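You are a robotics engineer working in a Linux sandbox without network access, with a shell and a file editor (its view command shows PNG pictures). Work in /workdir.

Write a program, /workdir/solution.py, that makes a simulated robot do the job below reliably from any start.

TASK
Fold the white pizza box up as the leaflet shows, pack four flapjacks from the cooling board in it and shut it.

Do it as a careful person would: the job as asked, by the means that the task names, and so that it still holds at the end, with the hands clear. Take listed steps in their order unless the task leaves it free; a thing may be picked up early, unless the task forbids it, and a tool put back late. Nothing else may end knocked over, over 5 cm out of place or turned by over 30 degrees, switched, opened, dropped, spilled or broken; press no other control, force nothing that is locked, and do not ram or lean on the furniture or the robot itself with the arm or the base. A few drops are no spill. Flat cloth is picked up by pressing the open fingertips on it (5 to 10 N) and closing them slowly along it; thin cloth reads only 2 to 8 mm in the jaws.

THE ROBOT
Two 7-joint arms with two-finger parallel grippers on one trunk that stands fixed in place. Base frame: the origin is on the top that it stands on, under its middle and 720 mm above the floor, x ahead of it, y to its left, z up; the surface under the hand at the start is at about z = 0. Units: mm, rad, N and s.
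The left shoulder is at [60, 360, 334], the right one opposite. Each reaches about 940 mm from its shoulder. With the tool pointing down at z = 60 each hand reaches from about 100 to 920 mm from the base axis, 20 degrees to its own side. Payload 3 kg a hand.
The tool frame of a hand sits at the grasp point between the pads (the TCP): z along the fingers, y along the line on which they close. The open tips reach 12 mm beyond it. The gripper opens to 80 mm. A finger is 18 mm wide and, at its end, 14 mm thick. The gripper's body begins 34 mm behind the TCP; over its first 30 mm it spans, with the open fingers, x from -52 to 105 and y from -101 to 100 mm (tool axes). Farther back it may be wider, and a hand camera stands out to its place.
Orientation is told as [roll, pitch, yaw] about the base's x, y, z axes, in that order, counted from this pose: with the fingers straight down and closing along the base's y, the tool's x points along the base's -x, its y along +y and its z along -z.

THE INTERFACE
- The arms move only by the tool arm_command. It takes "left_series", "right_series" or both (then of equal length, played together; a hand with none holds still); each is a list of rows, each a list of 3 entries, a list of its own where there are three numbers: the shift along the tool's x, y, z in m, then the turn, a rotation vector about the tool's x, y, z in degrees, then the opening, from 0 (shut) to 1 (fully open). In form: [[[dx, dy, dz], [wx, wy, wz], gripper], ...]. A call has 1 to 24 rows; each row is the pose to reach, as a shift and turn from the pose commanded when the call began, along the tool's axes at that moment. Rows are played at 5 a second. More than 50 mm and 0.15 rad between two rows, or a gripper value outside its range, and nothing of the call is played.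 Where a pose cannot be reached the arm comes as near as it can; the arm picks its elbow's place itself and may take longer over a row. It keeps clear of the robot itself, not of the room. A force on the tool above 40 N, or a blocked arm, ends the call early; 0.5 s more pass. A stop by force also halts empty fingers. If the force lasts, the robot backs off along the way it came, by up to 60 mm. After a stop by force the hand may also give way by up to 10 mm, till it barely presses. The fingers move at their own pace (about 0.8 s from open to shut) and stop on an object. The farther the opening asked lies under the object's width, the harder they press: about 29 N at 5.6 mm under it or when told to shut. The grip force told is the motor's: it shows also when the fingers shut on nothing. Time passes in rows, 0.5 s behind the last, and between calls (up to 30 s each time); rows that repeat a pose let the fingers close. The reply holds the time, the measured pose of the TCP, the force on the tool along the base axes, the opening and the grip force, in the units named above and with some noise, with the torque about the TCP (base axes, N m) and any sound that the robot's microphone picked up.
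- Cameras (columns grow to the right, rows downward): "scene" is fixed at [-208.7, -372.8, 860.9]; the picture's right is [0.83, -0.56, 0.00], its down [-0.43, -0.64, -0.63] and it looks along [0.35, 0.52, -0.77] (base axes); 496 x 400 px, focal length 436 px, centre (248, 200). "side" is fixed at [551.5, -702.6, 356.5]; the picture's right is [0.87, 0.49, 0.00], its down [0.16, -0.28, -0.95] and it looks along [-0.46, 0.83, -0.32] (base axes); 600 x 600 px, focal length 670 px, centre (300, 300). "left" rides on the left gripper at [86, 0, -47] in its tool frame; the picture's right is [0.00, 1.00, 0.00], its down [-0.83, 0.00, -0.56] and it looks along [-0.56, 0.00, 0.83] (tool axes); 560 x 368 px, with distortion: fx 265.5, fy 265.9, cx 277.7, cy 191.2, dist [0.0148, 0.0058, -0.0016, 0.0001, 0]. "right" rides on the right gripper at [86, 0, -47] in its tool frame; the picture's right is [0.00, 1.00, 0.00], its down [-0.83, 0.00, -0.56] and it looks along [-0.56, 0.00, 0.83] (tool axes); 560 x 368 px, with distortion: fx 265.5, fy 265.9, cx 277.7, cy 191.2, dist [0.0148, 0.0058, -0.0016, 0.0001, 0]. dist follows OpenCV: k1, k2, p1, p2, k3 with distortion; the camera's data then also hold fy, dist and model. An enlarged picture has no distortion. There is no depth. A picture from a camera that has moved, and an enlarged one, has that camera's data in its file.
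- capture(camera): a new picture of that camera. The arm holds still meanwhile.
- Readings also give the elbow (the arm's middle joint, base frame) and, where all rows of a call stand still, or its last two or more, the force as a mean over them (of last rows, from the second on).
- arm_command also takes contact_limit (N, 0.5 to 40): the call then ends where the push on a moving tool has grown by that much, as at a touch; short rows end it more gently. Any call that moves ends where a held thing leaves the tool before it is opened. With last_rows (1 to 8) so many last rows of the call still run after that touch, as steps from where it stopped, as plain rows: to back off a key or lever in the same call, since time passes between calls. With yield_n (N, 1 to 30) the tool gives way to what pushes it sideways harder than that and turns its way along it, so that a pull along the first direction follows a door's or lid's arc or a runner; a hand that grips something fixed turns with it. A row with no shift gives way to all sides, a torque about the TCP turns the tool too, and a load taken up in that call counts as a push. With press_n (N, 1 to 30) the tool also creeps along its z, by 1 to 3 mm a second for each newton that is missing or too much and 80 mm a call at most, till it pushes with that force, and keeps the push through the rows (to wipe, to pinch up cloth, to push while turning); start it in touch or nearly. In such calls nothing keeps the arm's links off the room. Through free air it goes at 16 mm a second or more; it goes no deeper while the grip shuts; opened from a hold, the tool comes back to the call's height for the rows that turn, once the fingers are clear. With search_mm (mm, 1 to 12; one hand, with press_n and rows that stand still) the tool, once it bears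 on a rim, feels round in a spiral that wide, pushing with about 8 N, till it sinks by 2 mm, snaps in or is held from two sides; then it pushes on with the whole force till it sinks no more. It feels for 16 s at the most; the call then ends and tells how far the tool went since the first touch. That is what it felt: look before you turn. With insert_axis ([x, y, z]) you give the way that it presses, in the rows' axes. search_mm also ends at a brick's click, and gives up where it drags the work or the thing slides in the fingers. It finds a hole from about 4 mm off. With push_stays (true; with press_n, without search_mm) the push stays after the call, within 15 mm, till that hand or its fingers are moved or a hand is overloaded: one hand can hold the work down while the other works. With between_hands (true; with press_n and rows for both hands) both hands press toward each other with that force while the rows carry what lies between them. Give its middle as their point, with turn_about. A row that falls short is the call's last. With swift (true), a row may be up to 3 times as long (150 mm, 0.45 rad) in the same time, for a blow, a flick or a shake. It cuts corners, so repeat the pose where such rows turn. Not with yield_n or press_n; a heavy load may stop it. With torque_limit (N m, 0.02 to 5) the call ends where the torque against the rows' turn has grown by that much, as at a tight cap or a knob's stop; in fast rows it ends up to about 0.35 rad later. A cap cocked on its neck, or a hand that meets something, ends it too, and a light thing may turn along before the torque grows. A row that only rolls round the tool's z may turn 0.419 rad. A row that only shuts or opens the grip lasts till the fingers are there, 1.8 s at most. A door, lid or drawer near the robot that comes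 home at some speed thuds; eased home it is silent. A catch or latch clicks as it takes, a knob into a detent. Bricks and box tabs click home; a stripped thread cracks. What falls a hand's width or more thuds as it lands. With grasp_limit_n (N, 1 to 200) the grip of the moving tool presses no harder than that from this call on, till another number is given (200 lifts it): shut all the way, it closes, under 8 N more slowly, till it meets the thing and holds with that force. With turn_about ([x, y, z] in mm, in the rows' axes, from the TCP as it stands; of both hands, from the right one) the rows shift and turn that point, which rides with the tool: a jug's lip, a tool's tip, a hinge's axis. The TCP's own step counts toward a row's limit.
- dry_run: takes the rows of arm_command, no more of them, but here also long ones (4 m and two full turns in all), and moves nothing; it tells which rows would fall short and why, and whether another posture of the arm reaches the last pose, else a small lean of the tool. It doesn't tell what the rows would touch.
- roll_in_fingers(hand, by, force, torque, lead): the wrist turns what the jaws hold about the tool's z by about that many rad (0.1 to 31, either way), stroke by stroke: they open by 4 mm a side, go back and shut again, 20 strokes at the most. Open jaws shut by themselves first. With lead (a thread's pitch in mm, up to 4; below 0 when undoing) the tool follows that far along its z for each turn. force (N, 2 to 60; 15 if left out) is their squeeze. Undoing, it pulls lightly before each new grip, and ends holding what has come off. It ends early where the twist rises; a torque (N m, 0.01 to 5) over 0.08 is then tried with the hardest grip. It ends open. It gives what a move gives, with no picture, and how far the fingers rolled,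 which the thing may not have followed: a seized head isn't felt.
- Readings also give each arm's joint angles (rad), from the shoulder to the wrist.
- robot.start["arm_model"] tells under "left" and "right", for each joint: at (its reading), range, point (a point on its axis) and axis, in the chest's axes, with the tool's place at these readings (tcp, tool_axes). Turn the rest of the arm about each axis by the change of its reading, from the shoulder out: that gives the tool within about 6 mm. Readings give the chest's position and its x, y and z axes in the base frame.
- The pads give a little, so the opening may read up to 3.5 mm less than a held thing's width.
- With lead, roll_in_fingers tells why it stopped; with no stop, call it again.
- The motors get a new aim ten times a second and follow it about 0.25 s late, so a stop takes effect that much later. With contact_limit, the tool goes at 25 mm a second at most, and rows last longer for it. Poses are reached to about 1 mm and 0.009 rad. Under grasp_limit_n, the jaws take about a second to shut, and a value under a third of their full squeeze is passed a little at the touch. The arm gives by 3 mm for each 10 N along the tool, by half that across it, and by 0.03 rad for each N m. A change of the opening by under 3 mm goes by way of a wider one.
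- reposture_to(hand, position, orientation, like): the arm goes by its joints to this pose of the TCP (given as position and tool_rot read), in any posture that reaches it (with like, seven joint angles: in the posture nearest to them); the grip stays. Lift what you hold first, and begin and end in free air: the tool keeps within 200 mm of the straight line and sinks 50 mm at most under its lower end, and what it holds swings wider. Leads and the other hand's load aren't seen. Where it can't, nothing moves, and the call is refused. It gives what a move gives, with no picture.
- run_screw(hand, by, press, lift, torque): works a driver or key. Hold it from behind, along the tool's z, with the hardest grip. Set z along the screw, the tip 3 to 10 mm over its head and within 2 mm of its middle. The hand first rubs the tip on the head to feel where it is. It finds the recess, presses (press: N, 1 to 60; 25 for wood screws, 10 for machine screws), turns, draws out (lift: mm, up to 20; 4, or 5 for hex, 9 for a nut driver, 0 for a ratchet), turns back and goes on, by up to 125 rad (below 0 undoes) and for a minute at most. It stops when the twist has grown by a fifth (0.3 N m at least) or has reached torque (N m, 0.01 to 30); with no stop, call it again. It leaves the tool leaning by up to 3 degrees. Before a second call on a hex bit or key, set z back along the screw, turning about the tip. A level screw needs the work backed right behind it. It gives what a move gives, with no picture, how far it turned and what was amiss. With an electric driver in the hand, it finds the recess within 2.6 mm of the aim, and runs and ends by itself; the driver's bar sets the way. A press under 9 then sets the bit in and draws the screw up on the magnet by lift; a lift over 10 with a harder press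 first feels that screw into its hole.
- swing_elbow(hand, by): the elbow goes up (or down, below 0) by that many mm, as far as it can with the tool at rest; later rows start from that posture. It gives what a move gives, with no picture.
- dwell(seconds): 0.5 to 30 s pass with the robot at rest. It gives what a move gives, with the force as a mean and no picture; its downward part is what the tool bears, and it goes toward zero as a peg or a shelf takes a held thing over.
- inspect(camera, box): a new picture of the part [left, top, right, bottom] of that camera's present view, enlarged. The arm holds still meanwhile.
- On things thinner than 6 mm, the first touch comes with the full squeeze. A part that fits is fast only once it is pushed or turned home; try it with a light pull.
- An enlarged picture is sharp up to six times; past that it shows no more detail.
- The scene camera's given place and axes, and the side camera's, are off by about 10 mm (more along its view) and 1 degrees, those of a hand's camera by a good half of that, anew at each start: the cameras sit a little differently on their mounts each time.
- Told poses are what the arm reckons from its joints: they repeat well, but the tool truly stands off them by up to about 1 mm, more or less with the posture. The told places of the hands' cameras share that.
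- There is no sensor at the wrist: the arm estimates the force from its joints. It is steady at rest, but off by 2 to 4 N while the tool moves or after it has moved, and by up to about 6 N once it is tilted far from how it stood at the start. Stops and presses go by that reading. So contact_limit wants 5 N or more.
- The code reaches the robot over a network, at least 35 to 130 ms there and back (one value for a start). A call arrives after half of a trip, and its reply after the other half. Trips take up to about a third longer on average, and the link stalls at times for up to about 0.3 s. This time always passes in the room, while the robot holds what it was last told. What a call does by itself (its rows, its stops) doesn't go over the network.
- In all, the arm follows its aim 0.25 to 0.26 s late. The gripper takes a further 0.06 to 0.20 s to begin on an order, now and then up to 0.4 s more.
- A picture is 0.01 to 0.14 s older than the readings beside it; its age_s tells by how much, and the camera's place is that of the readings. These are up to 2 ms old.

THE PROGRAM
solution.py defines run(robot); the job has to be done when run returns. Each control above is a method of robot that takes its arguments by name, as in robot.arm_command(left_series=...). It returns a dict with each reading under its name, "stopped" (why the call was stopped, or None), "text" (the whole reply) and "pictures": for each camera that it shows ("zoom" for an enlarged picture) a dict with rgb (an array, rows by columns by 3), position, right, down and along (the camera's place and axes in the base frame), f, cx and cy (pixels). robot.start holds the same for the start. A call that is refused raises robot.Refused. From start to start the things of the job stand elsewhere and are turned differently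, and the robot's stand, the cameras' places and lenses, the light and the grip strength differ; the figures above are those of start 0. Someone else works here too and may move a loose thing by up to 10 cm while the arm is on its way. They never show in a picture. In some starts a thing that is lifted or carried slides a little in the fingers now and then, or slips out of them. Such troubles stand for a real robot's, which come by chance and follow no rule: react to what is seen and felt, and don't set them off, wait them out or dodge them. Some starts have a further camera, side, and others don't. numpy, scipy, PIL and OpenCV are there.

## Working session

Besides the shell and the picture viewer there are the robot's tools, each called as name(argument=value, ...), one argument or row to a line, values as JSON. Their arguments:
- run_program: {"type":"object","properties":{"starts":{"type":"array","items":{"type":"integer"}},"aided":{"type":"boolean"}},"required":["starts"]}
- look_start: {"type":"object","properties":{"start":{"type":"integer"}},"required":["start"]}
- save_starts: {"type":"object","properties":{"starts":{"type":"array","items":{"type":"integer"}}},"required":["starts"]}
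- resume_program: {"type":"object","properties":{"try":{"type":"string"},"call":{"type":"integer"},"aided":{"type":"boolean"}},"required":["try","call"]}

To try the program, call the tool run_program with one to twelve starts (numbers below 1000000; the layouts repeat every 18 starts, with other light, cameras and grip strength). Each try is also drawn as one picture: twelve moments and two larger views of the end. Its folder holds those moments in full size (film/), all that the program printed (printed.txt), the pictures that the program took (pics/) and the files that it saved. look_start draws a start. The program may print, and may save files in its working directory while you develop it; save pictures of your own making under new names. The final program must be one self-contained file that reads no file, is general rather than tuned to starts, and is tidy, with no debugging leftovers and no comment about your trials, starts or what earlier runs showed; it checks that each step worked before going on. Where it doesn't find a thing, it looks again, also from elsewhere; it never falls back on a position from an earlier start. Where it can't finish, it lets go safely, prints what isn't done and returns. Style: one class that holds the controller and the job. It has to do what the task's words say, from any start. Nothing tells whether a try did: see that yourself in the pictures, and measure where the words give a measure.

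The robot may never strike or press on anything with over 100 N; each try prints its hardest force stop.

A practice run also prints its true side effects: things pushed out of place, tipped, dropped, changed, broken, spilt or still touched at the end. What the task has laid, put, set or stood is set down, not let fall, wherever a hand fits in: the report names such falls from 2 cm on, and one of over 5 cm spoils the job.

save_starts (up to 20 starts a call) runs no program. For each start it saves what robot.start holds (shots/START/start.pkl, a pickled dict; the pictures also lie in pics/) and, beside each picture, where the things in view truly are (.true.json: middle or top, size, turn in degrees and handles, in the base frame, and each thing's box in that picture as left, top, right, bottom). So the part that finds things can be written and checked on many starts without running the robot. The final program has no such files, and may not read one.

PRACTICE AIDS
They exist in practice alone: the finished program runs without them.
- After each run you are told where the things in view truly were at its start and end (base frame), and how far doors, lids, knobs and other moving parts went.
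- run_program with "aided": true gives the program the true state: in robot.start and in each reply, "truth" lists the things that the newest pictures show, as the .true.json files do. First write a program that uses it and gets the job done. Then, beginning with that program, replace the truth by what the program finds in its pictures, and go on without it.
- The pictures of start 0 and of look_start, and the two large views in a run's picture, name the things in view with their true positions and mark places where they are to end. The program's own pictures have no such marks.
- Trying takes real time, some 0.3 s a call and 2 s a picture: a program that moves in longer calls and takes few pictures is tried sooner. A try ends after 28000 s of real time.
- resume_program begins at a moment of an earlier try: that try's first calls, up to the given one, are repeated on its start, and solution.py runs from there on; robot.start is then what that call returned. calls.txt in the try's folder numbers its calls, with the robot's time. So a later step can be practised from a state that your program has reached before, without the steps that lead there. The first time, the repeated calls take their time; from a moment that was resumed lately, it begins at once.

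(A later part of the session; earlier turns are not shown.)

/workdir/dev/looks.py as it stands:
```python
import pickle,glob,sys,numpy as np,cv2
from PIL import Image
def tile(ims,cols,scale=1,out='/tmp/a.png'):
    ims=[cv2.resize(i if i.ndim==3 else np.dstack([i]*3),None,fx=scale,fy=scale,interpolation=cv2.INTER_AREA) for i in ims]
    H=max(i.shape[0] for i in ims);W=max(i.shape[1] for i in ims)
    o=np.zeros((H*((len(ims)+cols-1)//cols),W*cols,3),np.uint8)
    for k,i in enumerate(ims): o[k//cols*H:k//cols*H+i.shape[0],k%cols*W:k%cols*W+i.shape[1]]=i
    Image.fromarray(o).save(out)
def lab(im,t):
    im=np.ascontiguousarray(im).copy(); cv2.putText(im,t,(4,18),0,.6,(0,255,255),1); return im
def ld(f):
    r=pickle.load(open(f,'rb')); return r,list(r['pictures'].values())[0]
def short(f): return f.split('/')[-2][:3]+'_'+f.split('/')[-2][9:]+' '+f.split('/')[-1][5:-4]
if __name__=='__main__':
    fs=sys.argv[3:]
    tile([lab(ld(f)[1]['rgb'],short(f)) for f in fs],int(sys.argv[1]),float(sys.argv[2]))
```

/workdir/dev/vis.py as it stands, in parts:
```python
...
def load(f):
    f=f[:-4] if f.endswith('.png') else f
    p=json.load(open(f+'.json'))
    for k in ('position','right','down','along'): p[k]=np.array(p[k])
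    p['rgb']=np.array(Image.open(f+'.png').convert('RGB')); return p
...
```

View /tmp/a.png

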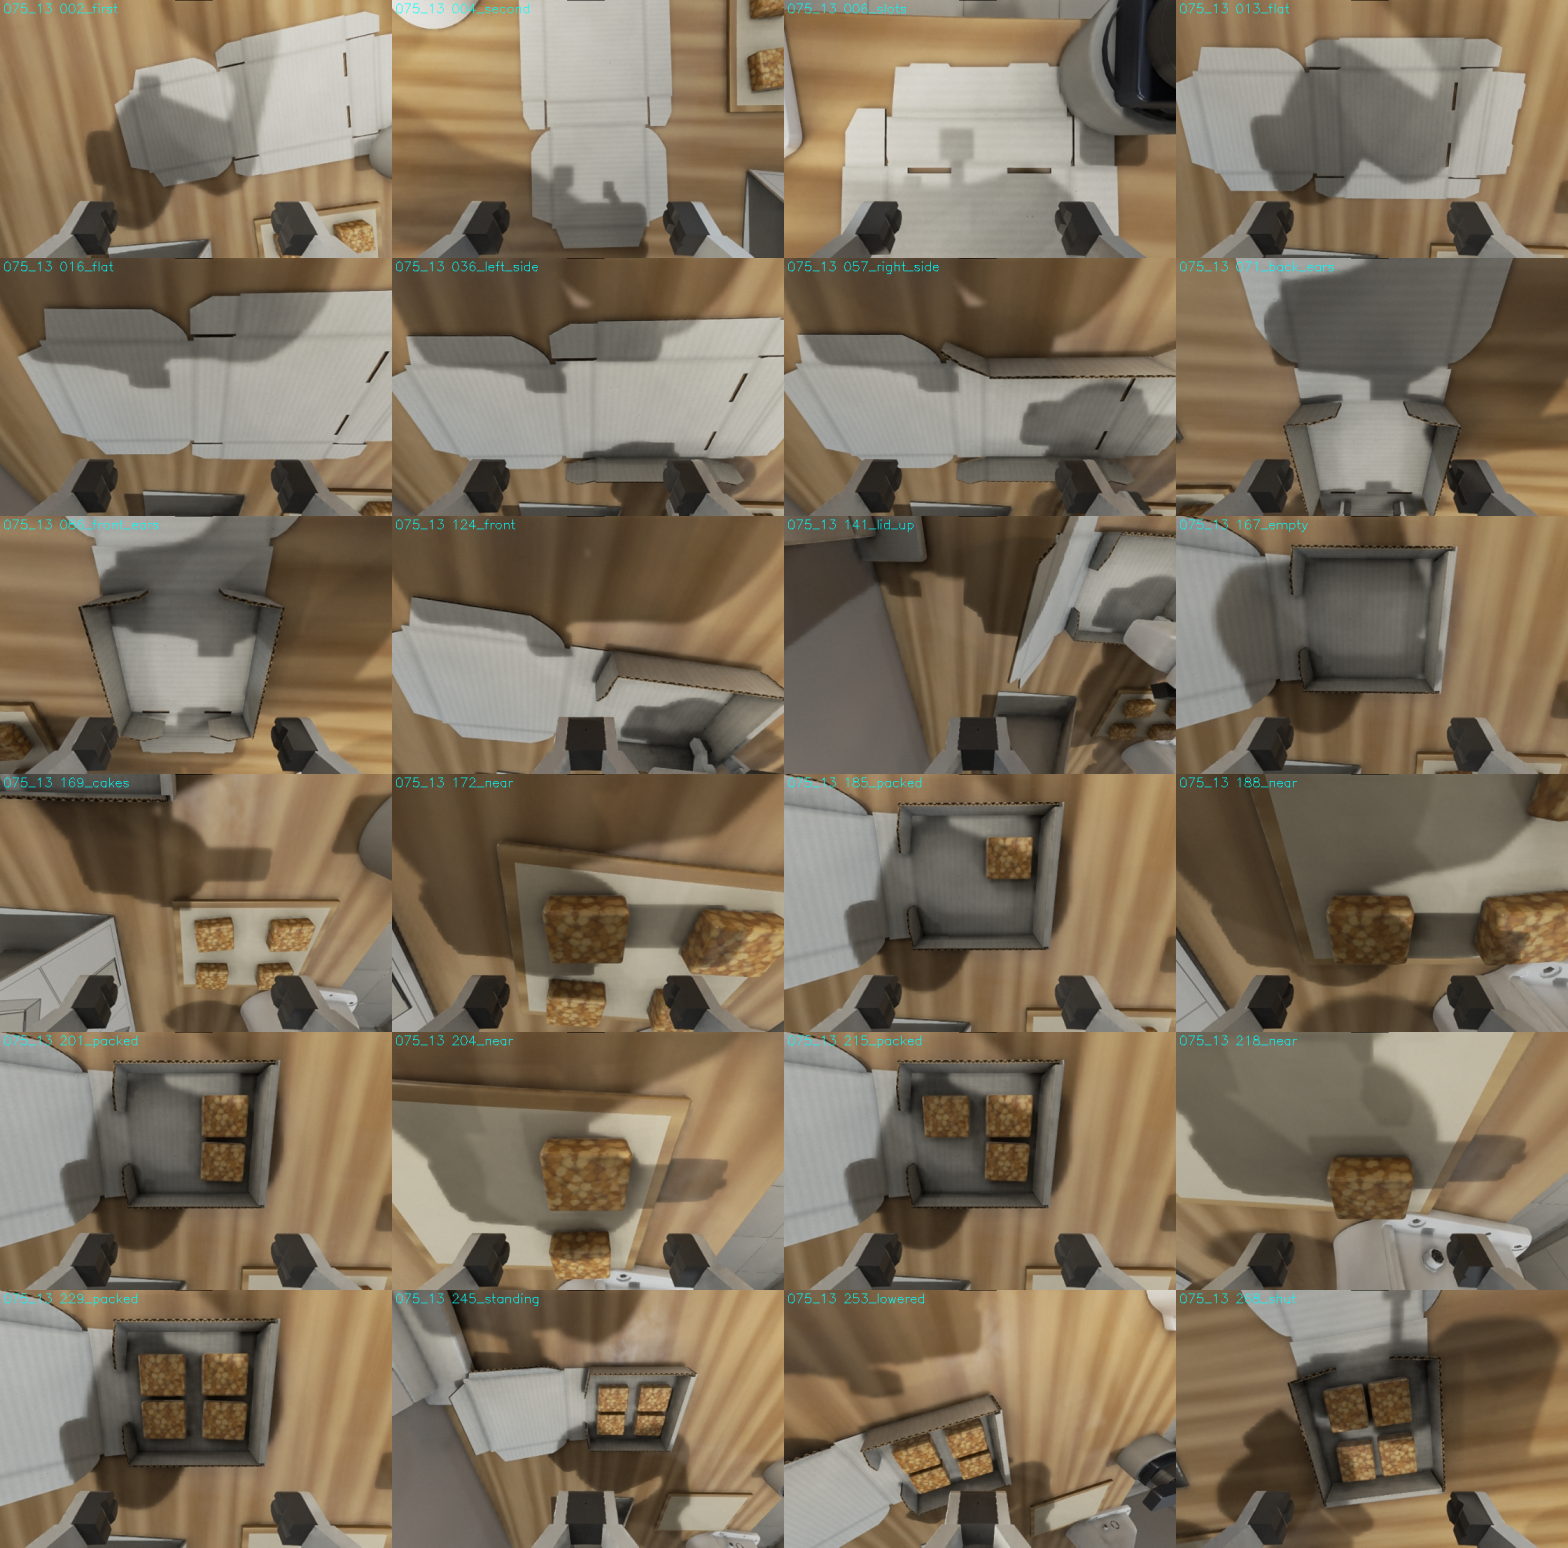

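save_starts(
  starts=[18,19,20,21,22,23,24,25,26,27,28,29,30,31,32,33,34,35],
)

```text
shots/18: start.pkl, pics/000_scene.true.json, pics/000_right.true.json, pics/000_left.true.json, pics/000_side.true.json
shots/19: start.pkl, pics/000_scene.true.json, pics/000_right.true.json, pics/000_left.true.json, pics/000_side.true.json
shots/20: start.pkl, pics/000_scene.true.json, pics/000_right.true.json, pics/000_left.true.json, pics/000_side.true.json
shots/21: start.pkl, pics/000_scene.true.json, pics/000_right.true.json, pics/000_left.true.json, pics/000_side.true.json
shots/22: start.pkl, pics/000_scene.true.json, pics/000_right.true.json, pics/000_left.true.json, pics/000_side.true.json
shots/23: start.pkl, pics/000_scene.true.json, pics/000_right.true.json, pics/000_left.true.json, pics/000_side.true.json
shots/24: start.pkl, pics/000_scene.true.json, pics/000_right.true.json, pics/000_left.true.json, pics/000_side.true.json
shots/25: start.pkl, pics/000_scene.true.json, pics/000_right.true.json, pics/000_left.true.json, pics/000_side.true.json
shots/26: start.pkl, pics/000_scene.true.json, pics/000_right.true.json, pics/000_left.true.json, pics/000_side.true.json
shots/27: start.pkl, pics/000_scene.true.json, pics/000_right.true.json, pics/000_left.true.json, pics/000_side.true.json
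shots/28: start.pkl, pics/000_scene.true.json, pics/000_right.true.json, pics/000_left.true.json, pics/000_side.true.json
shots/29: start.pkl, pics/000_scene.true.json, pics/000_right.true.json, pics/000_left.true.json, pics/000_side.true.json
shots/30: start.pkl, pics/000_scene.true.json, pics/000_right.true.json, pics/000_left.true.json, pics/000_side.true.json
shots/31: start.pkl, pics/000_scene.true.json, pics/000_right.true.json, pics/000_left.true.json, pics/000_side.true.json
shots/32: start.pkl, pics/000_scene.true.json, pics/000_right.true.json, pics/000_left.true.json, pics/000_side.true.json
shots/33: start.pkl, pics/000_scene.true.json, pics/000_right.true.json, pics/000_left.true.json, pics/000_side.true.json
shots/34: start.pkl, pics/000_scene.true.json, pics/000_right.true.json, pics/000_left.true.json, pics/000_side.true.json
shots/35: start.pkl, pics/000_scene.true.json, pics/000_right.true.json, pics/000_left.true.json, pics/000_side.true.json
```

```bash
cd /workdir; python3 - <<'E'
import sys; sys.path.insert(0,'dev')
from looks import *
ims=[]
for s in range(36):
    d=pickle.load(open(f'shots/{s}/start.pkl','rb')); p=d['pictures']['right']
    ims.append(lab(p['rgb'],str(s)))
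    if s%6==0: print(s,p['f'],p['cx'],p['cy'],p['dist'],p['rgb'].shape)
tile(ims,6,.45)
E
```

```text
0 265.5 277.7 191.2 [ 0.0148  0.0058 -0.0016  0.0001  0.    ] (368, 560, 3)
6 265.5 277.7 191.2 [ 0.0148  0.0058 -0.0016  0.0001  0.    ] (368, 560, 3)
12 265.5 277.7 191.2 [ 0.0148  0.0058 -0.0016  0.0001  0.    ] (368, 560, 3)
18 265.5 277.7 191.2 [ 0.0148  0.0058 -0.0016  0.0001  0.    ] (368, 560, 3)
24 265.5 277.7 191.2 [ 0.0148  0.0058 -0.0016  0.0001  0.    ] (368, 560, 3)
30 265.5 277.7 191.2 [ 0.0148  0.0058 -0.0016  0.0001  0.    ] (368, 560, 3)
```

View /tmp/a.png

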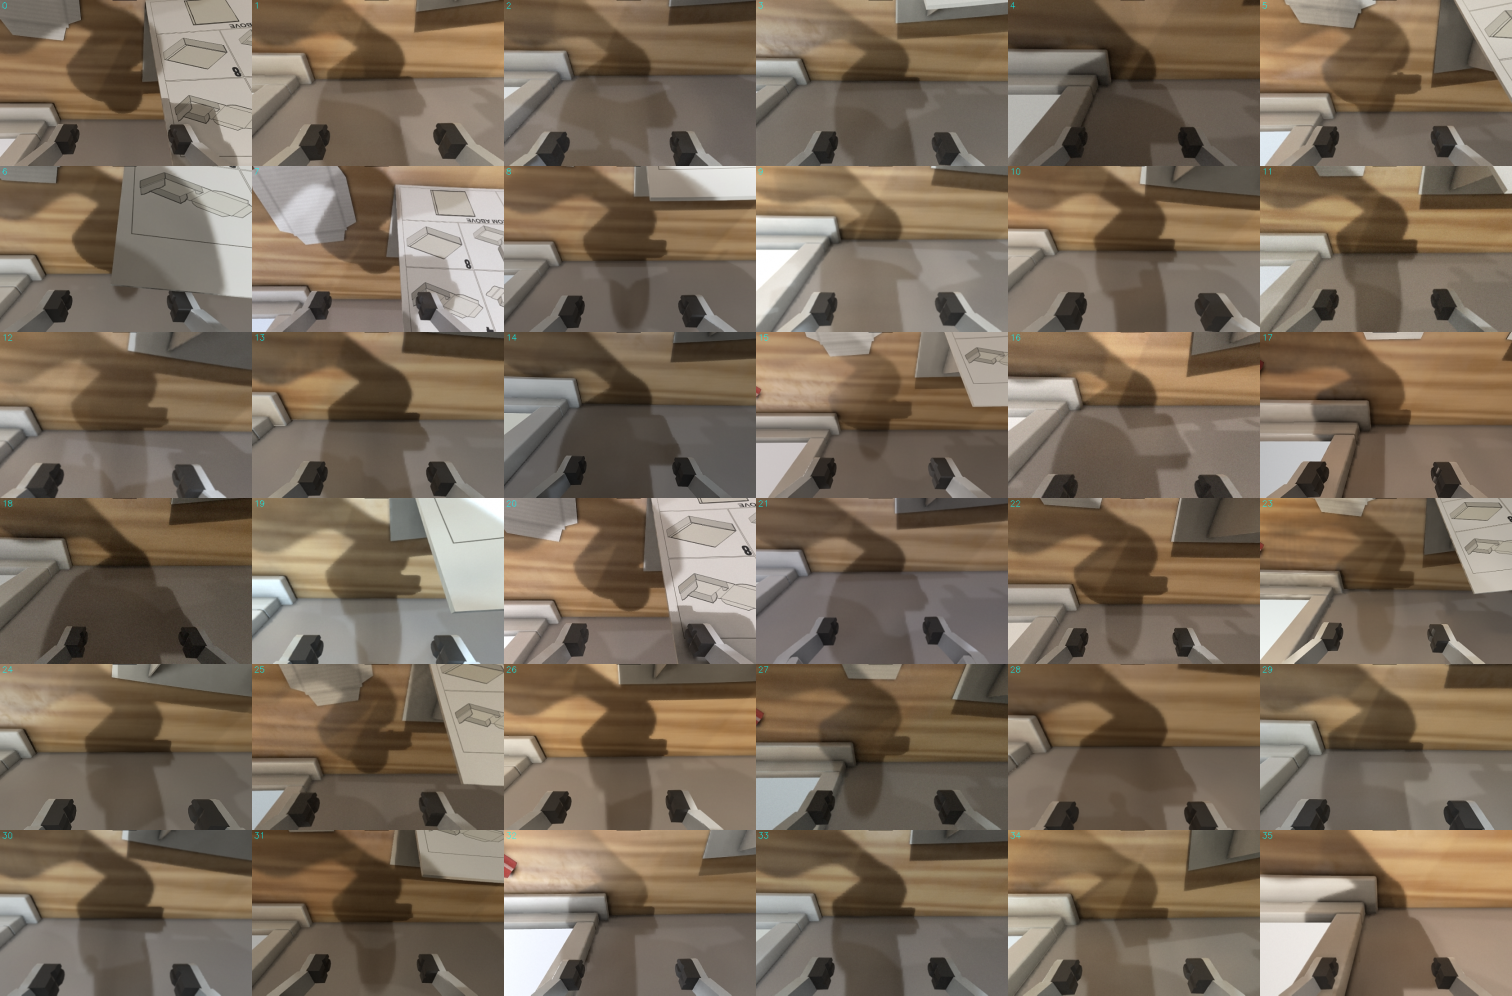

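```bash
cd /workdir/dev; ls; wc -l parts/*; cat parts/10_head.py parts/20_motion.py
```

```text
base.py
brief.sh
chk.py
clr.py
fake.py
harness.py
hj.py
kin.py
last.sh
log.sh
looks.py
mk.sh
mont.py
parts
parts_v1
rep.py
s.py
scan.py
vis.py
   92 parts/10_head.py
  118 parts/20_motion.py
  182 parts/40_fold.py
   98 parts/45_lid.py
   54 parts/50_pack.py
  112 parts/55_shut.py
  130 parts/60_job.py
  786 total
"""Fold a pizza box from its blank, pack four flapjacks in it and shut it.

Box frame: the origin is on the table under the middle of the box's floor,
u points to the lid, v to the left and z up. Lengths are in mm, angles in degrees.
"""
import re

import cv2
import numpy as np
from scipy.optimize import least_squares
from scipy.spatial.transform import Rotation

OTHER = {"left": "right", "right": "left"}
SIDE = {"left": 1, "right": -1}
DOWN = np.diag([-1.0, 1.0, -1.0])

# A fingertip: half its width, its thickness, and its reach beyond the TCP.
TIP_X, TIP_Y, TIP_Z = 8.8, 13.3, 12.0

# The card.
CARD = 3.0
WALL = 38.0
SIDE_V = 76.0
END_U = 81.5
EAR_U = 78.5
BACK = 38.5
LID = 153.0
WING_V = 72.0
TUCK = 29.0

# Angles of the back wall and the lid: as they spring back, while the wings are folded, and for packing.
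LID_UP = (44.0, 22.0)
LID_BACK = (44.0, 26.0)
LID_OPEN = (22.0, 12.0)

GRIP_Z = 17.0

# Where both arms reach all round the blank.
WORK_PLACE = (320.0, -112.0)


class Trouble(Exception):
    """A step could not be done."""


def vec(*values):
    return np.array(values, float)


def cos(angle):
    return np.cos(np.radians(angle))


def sin(angle):
    return np.sin(np.radians(angle))


def rot(axis, angle):
    return Rotation.from_euler(axis, angle, degrees=True).as_matrix()


def tool(yaw, lean=0.0, roll=0.0):
    """Axes of a hand that points down; it leans toward its camera, which is at -u for yaw 0."""
    return rot("z", yaw) @ rot("y", -lean) @ rot("x", roll) @ DOWN


def lid_point(wall, lid, height, depth=0.0):
    """A point `height` up the lid and `depth` inside it, for these angles of the back wall and the lid."""
    return vec(END_U + BACK * cos(wall) + height * cos(wall + lid) - depth * sin(wall + lid), 0,
               CARD / 2 + BACK * sin(wall) + height * sin(wall + lid) + depth * cos(wall + lid))


POSTURE = {
    "left side": (1.0, 0.2, 0.0, 2.7, 0.0, 0.2, -0.6),
    "right side": (-0.5, 0.3, 0.6, 2.8, -1.4, 0.2, -0.2),
    "right holds side": (-0.1, 0.3, 0.4, 2.6, -2.2, -0.2, 0.8),
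    "left holds side": (0.6, 0.4, 0.4, 2.5, 0.1, 0.1, -0.8),
    "left holds front": (1.7, 0.4, -0.4, 2.4, -0.1, 0.3, 1.4),
    "right ears": (-1.1, 0.8, 1.2, 2.6, -1.3, 0.8, -1.9),
    "right holds back": (-0.7, 0.8, 1.1, 2.4, -1.0, 0.8, -1.9),
    "left parks": (1.8, 0.2, -2.35, 2.1, 0.15, 1.2, -0.65),
    "right packs": (0.0, 0.5, 1.0, 2.4, -1.0, 0.6, 0.2),
    "left returns": (0.0, -0.2, -0.5, 2.1, -0.1, 1.2, -0.5),
    "right clicks": (0.0, 0.1, 0.4, 2.8, -2.4, -0.2, 1.3),
    "right turns": (-0.5, 0.5, 0.8, 2.6, -1.3, 0.4, -0.5),
    "right wings": (-1.3, 0.6, 1.7, 2.4, -0.7, 1.0, -0.8),
    "right shuts": (-1.2, 0.5, 1.4, 2.4, -0.6, 0.6, -0.8),
    "left shuts": (0.6, 0.4, 0.1, 2.0, -0.2, 0.6, -0.2),
    "left rolls": (1.3, 0.3, 0.0, 2.5, 0.0, 0.4, -0.2),
}


class PizzaBoxJob:
    def __init__(self, robot):
        self.robot = robot
        self.now = robot.start
        self.aim = {hand: self.pose(hand) for hand in SIDE}
        self.jaw = {hand: min(80.0, self.now[hand + "_grip_width"]) for hand in SIDE}
        self.rows = {hand: [] for hand in SIDE}
        self.set_box(*WORK_PLACE, 0.0)

    # ---- moving ----

    def set_box(self, x, y, yaw):
        self.origin, self.yaw, self.axes = vec(x, y, 0), yaw, rot("z", yaw)

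    def pose(self, hand):
        turn = Rotation.from_euler("xyz", self.now[hand + "_tool_rot"]).as_matrix()
        return vec(*self.now[hand + "_position"]), turn @ DOWN

    def place(self, hand):
        """The measured TCP in the box frame."""
        return self.axes.T @ (self.pose(hand)[0] - self.origin)

    def force(self, hand):
        """The force on the tool in the box frame."""
        return self.axes.T @ vec(*self.now.get(hand + "_mean force", self.now[hand + "_ft_force"]))

    def last_row(self, hand):
        return self.rows[hand][-1] if self.rows[hand] else (*self.aim[hand], self.jaw[hand])

    def to_base(self, hand, point=None, axes=None, jaw=None, speed=200.0, rest=0):
        """Queue a straight move to a pose in the base frame, and `rest` rows of standing there."""
        start, start_axes, start_jaw = self.last_row(hand)
        shift = np.zeros(3) if point is None else vec(*point) - start
        turn = np.zeros(3) if axes is None else Rotation.from_matrix(start_axes.T @ axes).as_rotvec()
        opening = 0.0 if jaw is None else jaw - start_jaw
        count = max(1, int(np.ceil(max(np.linalg.norm(shift) * 5 / speed, np.linalg.norm(turn) / 0.145))))
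        for row in range(1, count + rest + 1):
            part = min(1.0, row / count)
            self.rows[hand].append((start + part * shift, start_axes @ Rotation.from_rotvec(part * turn).as_matrix(),
                                    start_jaw + part * opening))

    def to(self, hand, point=None, axes=None, **how):
        """Queue a straight move to a pose in the box frame."""
        self.to_base(hand, None if point is None else self.origin + self.axes @ vec(*point),
                     None if axes is None else self.axes @ axes, **how)

    def by(self, hand, shift, **how):
        """Queue a shift along the box's axes."""
        self.to_base(hand, self.last_row(hand)[0] + self.axes @ vec(*shift), **how)

    def series(self, hand, rows):
        start, start_axes = self.aim[hand]
        return [[(start_axes.T @ (point - start) / 1000).tolist(),
                 Rotation.from_matrix(start_axes.T @ axes).as_rotvec(degrees=True).tolist(),
                 float(np.clip(jaw / 80, 0, 1))] for point, axes, jaw in rows]

    def play(self, may_stop=False, **options):
        """Play the queued rows of both hands; tell whether they ran to their end."""
        count = max(map(len, self.rows.values()))
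        queued = {hand: rows + rows[-1:] * (count - len(rows)) for hand, rows in self.rows.items() if rows}
        self.rows = {hand: [] for hand in SIDE}
        done = 0
        while done < count:
            parts = {hand: rows[done:done + 24] for hand, rows in queued.items()}
            self.now = self.robot.arm_command(
                **{hand + "_series": self.series(hand, part) for hand, part in parts.items()}, **options)
            stop = self.now["stopped"] or ("out of reach" in self.now["text"] and "out of reach")
            for hand, part in parts.items():
                self.aim[hand] = self.pose(hand) if stop or "press_n" in options else part[-1][:2]
                self.jaw[hand] = part[-1][2]
            if stop and may_stop:
                return False
            parted = re.search(r"row (\d+) .*held thing left", self.now["text"])
            if parted:
                # Card that parts from one finger while it is being folded is no reason to stop.
                done += int(parted.group(1))
                for hand, rows in queued.items():
                    self.to_base(hand, *rows[done - 1])
                    self.rows[hand] += rows[done:]
                return self.play(**options)
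            if stop:
                raise Trouble(f"the {' and '.join(parts)} hand was held up: {stop}")
            done += 24
        return True

    def settle(self, hand, tries=2):
        """Play the queued rows, which end in free air, and take out what error is left."""
        point, axes, _ = self.last_row(hand)
        self.play()
        for _ in range(tries):
            at, at_axes = self.pose(hand)
            if np.abs(at - point).max() < 0.4 and Rotation.from_matrix(at_axes.T @ axes).magnitude() < 0.01:
                break
            self.aim[hand] = at, at_axes
            self.to_base(hand, point, axes, rest=1)
            self.play()

    def posture(self, hand, point, axes, like):
        self.posture_base(hand, self.origin + self.axes @ vec(*point), self.axes @ axes, like)

    def posture_base(self, hand, point, axes, like):
        """Go by the joints to a pose, in the arm posture nearest to `like`."""
        self.now = self.robot.reposture_to(hand=hand, position=point.tolist(), like=list(like),
                                           orientation=Rotation.from_matrix(axes @ DOWN).as_euler("xyz").tolist())
        self.aim[hand] = self.pose(hand) if self.now["stopped"] else (point, axes)
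        if self.now["stopped"]:
            raise Trouble(f"the {hand} arm was held up: {self.now['stopped']}")

    def touch(self, hand, shift, speed=4.0, limit=5.0):
        """Feel along `shift`; give the place of the TCP at the touch, or None."""
        start, axes = self.aim[hand]
        self.by(hand, shift, speed=speed)
        if self.play(may_stop=True, contact_limit=limit):
            return None
        way = self.axes @ vec(*shift) / np.linalg.norm(shift)
        self.aim[hand] = start + way * ((self.pose(hand)[0] - start) @ way), axes
        return self.place(hand)
```

```bash
cd /workdir/dev; cat parts/40_fold.py parts/45_lid.py
```

```text
    # ---- folding ----

    def felt(self, hand, way, least, free):
        """Whether the tool, pushing along `way`, meets at least that much more force than `free`."""
        return (free - self.force(hand)) @ vec(*way) >= least

    def draw_blank(self):
        """Hook two fingertips into the floor's slots and draw the blank to the work place."""
        axes = tool(0, -35)
        edge = axes @ vec(-TIP_X, 0, TIP_Z)
        self.to("right", vec(-60, 0, 60) - edge, axes, jaw=80)
        self.locate("slots")
        self.to("right", vec(-80, 0, CARD + 3) - edge, axes, speed=100)
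        self.settle("right", 1)
        top = self.touch("right", (0, 0, -8))
        self.by("right", (7, 0, -2.2), speed=8)
        self.by("right", (0, 0, -1.3), rest=1)
        self.set_box(*WORK_PLACE, 0.0)
        for v in (6, -6, 0):
            self.to("right", (-73 - edge[0], v, top[2] - 3.5), axes, speed=40, rest=1)
        self.play()
        self.by("right", (-3, 0, 10), speed=50)
        self.to("right", (30, 0, 120))
        self.play()

    def hold(self, hand, u, v, axes, like, push=28.0):
        """Press the card to the table with two open fingertips, and keep pressing."""
        low = TIP_Z * -axes[2, 2] + TIP_X * abs(axes[2, 0]) + CARD
        self.to(hand, (u, v, 90), axes, jaw=64)
        self.play()
        self.posture(hand, (u, v, 80), axes, like)
        self.to(hand, (u, v, low + 3), speed=120, rest=1)
        self.to(hand, (u, v, low - 1), speed=5)
        self.play(may_stop=True)
        self.to(hand, rest=4)
        self.play(press_n=push, push_stays=True)

    def let_go(self, hand, height=70.0):
        """End a press and lift the hand."""
        self.by(hand, (0, 0, height), rest=1)
        self.play()
        self.aim[hand] = self.pose(hand)

    def fold_over(self, hand, hinge, yaw, width, most, like):
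        """Lift a flat panel by its edge and bend it over by `most`, so that it springs back to upright."""
        out = rot("z", yaw) @ vec(-1, 0, 0)

        def corner(reach, z, lean=0.0, **how):
            axes = tool(yaw, lean)
            self.to(hand, vec(*hinge, z + table) + reach * out - axes @ vec(-TIP_X, 0, TIP_Z), axes, **how)

        table = 0.0
        corner(width + 6, 68, jaw=0)
        self.play()
        self.posture(hand, vec(*hinge, 80) + (width + 6 + TIP_X) * out, tool(yaw), like)
        corner(width + 5, 3, speed=100)
        self.settle(hand, 1)
        table = self.touch(hand, (0, 0, -7), speed=3.5)[2] - TIP_Z
        corner(width + 4, 0.6)
        self.settle(hand, 1)
        corner(width - 6, 0.6, speed=12)
        self.play()
        for angle in range(8, 57, 8):
            corner((width - 6) * cos(angle), 0.6 + (width - 5) * sin(angle))
        self.to(hand, rest=3)
        self.play()
        corner(width - 4, 0.8 * width, speed=60)
        corner(width + 4, 0.5 * width)
        corner(width + 4, 3, rest=1)
        corner(width - 4, 3, speed=15)
        self.play()
        for angle in range(20, 60, 10):
            corner(width * cos(angle) - 2, max(3, width * sin(angle) - 8.5))
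        for angle in range(54, most + 1, 3):
            lean, arm = np.clip(angle - 60, 0, 10), width - 9
            if angle + lean < 90:
                corner(width * cos(angle) + 1.5 * sin(angle) - 10 * sin(lean), width * sin(angle) - 8.5, lean)
            else:
                corner(arm * cos(angle) + 1.5 * sin(angle), 1.5 + arm * sin(angle) - 1.5 * cos(angle), lean)
        self.play()
        self.now = self.robot.dwell(seconds=12)
        corner(-0.3 * width, width - 6, 10, speed=40)
        corner(4, width - 2, 10, speed=40)
        corner(20, 50)
        self.play()

    def fold_ears(self, hand, end, most=150):
        """Sweep the two ears at one end (+1 back, -1 front) inward, well past square."""
        axes, side = tool(90 + 90 * end), 87.0
        for sign in (1, -1):
            def finger(angle, z, gap=0.0, **how):
                along = vec(end * cos(angle), -sign * sin(angle), 0)
                normal = vec(end * sin(angle), sign * cos(angle), 0)
                jaw = np.interp(angle, (0, 60), (80, 50))
                height = np.interp(angle, (70, 110), (35, 19))
                hinge = vec(end * EAR_U, sign * (SIDE_V + height * cos(side)), z + TIP_Z)
                off = CARD / 2 + gap + TIP_X * abs(normal[0]) + TIP_Y / 2 * abs(normal[1])
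                self.to(hand, hinge + 30 * along + off * normal - vec(0, sign * (jaw + TIP_Y) / 2, 0), axes,
                        jaw=jaw, **how)

            finger(-35, 50, gap=4, rest=1)
            finger(-35, 16, gap=4, speed=100, rest=1)
            for angle in np.linspace(-35, most, 21):
                finger(angle, np.interp(angle, (30, 120), (16, 23)))
            self.to(hand, rest=5)
            self.play()
            for angle in range(most - 15, 59, -15):
                finger(angle, np.interp(angle, (60, most), (17, 23)))
            finger(55, 55, speed=100)
            self.play()

    def roll_front(self):
        hand = "left"

        def back(u, z, v, jaw=0.0, **how):
            axes = tool(-90)
            self.to(hand, vec(u, v, z + table) - axes @ vec(0, jaw / 2 + TIP_Y, TIP_Z), axes, jaw=jaw, **how)

        table = 0.0
        back(-END_U - 86, 60, 0)
        self.play()
        self.posture(hand, (-END_U - 86 - TIP_Y, 0, 50), tool(-90), POSTURE["left rolls"])
        back(-END_U - 85, 3, 0, speed=100)
        self.settle(hand, 1)
        table = self.touch(hand, (0, 0, -7), speed=3.5)[2] - TIP_Z
        back(-END_U - 84, 0.5, 0)
        self.settle(hand, 1)
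        back(-END_U - 74, 0.5, 0, speed=12)
        self.play()
        hinge = self.place(hand)[0] + TIP_Y + 42
        for angle in range(0, 66, 5):
            arm = np.interp(angle, (0, 20), (37.5, 39.5))
            back(hinge - arm * cos(angle), 0.5 + (arm - 1) * sin(angle), 0)
        self.to(hand, rest=3)
        self.play()
        back(-END_U - 66, 42, 0, speed=40)
        back(-END_U - 86, 34, 0, speed=60)
        back(-END_U - 86, 6, 0, rest=1)
        back(-END_U - 72, 6, 0, speed=25)
        self.play()
        for angle in range(15, 91, 5):
            back(-END_U - 73 * cos(angle), 75 * sin(angle) - 9, np.clip((angle - 60) * 1.5, 0, 44), np.clip((angle - 60) * 1.2, 0, 34))
        self.play()
        for angle in range(10, 91, 10):
            reach = np.interp(angle, (60, 90), (36, 44))
            back(-END_U + reach * sin(angle) - 1.5 * cos(angle), 39.5 + reach * cos(angle) + 1.5 * sin(angle), 44,
                 np.interp(angle, (30, 90), (34, 46)), speed=25)
        self.play()
        for part in ((10, 20), (30, 40), (50, 60)):
            for angle in part:
                reach = np.interp(angle, (0, 60), (25, 33))
                pad = -75.5 + reach * cos(angle) + 1.5 * sin(angle)
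                back(pad + TIP_Y, 39.3 - reach * sin(angle) + 1.5 * cos(angle), 44,
                     pad - np.interp(angle, (0, 25, 55), (-97, -90, -83.5)), speed=15)
            self.play()
        back(-62 + TIP_Y, 12, 44, 21, speed=10)
        self.play()
        back(-72 + TIP_Y, 14, 44, 10, speed=8)
        self.play()
        self.to(hand, jaw=0, rest=3)
        self.play()

    def click_tabs(self):
        """Press on the rolled wall, which the left jaws guide, until its tabs click into the slots."""
        self.let_go("right", 80)
        self.to("right", (100, -60, 110), tool(180), jaw=0)
        self.to("right", (90, -100, 110), tool(90, 12))
        self.play()
        self.posture("right", (60, -100, 110), tool(90, 12), POSTURE["right holds side"])
        self.to("right", (-78, -100, 90))
        self.play()
        self.posture("right", (-78, -80, 80), tool(90, 12), POSTURE["right clicks"])
        self.to("right", (-78, -64, 60))
        self.play()
        self.to("left", jaw=9.2, rest=3)
        self.play()
        self.to("right", rest=7)
        self.play(press_n=26, push_stays=True)
        self.to("left", jaw=0, rest=3)
        self.play()
        self.let_go("right", 30)

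    def slide_box(self, x, y, yaw=0.0):
        """Slide the box over the table by the left hand's grip on its front wall."""
        point, axes = self.aim["left"]
        point, axes = self.axes.T @ (point - self.origin), self.axes.T @ axes
        self.set_box(x, y, yaw)
        self.to("left", point, axes, speed=50, rest=1)
        self.play()

    def raise_lid(self):
        """Tip the box so that a finger gets under the lid's wing, and swing the lid and the back wall up by it."""
        axes, foot = tool(90, 28), vec(-END_U, 0, 0)
        grip, grip_axes = self.aim["left"]
        grip, grip_axes = self.axes.T @ (grip - self.origin), self.axes.T @ grip_axes

        def corner(point, **how):
            self.to("right", vec(*point) - axes @ vec(-TIP_X, TIP_Y, TIP_Z), axes, **how)

        def tip_box(angle):
            self.to("left", foot + rot("y", -angle) @ (grip - foot), rot("y", -angle) @ grip_axes)

        def swing(total):
            corner(lid_point(0.6 * total, 0.4 * total, 108, -CARD / 2) + vec(0, -87, 0))

        corner((228, -125, 70), jaw=0)
        corner((228, -115, 14), speed=100)
        self.play()
        for angle in range(2, 13, 2):
            tip_box(angle)
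        self.to("left", rest=2)
        self.play()
        corner((228, -87, 14), speed=50)
        self.play()
        for angle in range(10, -1, -2):
            tip_box(angle)
        self.play()
        for total in range(15, 121, 5):
            self.origin = self.origin + 1.5 * self.axes[:, 0]
            tip_box(0)
            swing(total)
            if total % 25 == 0:
                self.play()
        self.play()
        self.now = self.robot.dwell(seconds=10)
        for total in range(110, 49, -10):
            swing(total)
        self.by("right", (0, -35, 0))
        self.play()

    def fold_wing(self, sign, standing):
        """Pinch a wing of the standing lid from above and turn it in, while the lid leans back."""
        hand = "right"

        def pinch(angle, lid=LID_BACK, height=134.0, **how):
            turn = rot("y", 90 - sum(lid)) @ rot("z", sign * angle)
            self.to(hand, lid_point(*lid, height) + vec(0, sign * WING_V, 0) + turn @ vec(0, sign * 23, 0),
                    turn @ tool(90, -sign * 14), **how)

        pinch(0, standing, 215, jaw=80)
        pinch(0, standing, speed=120)
        pinch(0, jaw=20, speed=100, rest=1)
        self.play()
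        self.to(hand, jaw=0, rest=2)
        self.play()
        for angle in range(7, 98, 5):
            pinch(angle)
        self.play()
        self.now = self.robot.dwell(seconds=10)
        for angle in range(90, 54, -5):
            pinch(angle)
        self.to(hand, jaw=10, rest=3)
        pinch(55, height=215, speed=100)
        self.play()

    def fold_flap(self):
        """Pinch the flap from above and bend it in, while the lid leans back."""
        hand = "right"

        def pinch(angle, back, height=26.0, **how):
            lid = vec(*LID_BACK) + back * (vec(*LID_OPEN) - LID_BACK)
            turn = rot("y", 90 - sum(lid) - angle)
            self.to(hand, lid_point(*lid, LID) + turn @ vec(0, -20, height), turn @ tool(90), **how)

        pinch(0, -0.1, 75, jaw=80)
        pinch(0, -0.1, speed=120)
        pinch(0, 0, jaw=20, rest=2)
        self.play()
        self.to(hand, jaw=0, rest=2)
        self.play()
        for angle in range(5, 106, 5):
            pinch(angle, min(1, angle / 80))
        self.play()
        self.now = self.robot.dwell(seconds=10)
        for angle in range(100, 59, -5):
            pinch(angle, 1)
        self.to(hand, jaw=30, rest=3)
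        self.by(hand, (0, 0, 80), speed=80)
        self.play()
```

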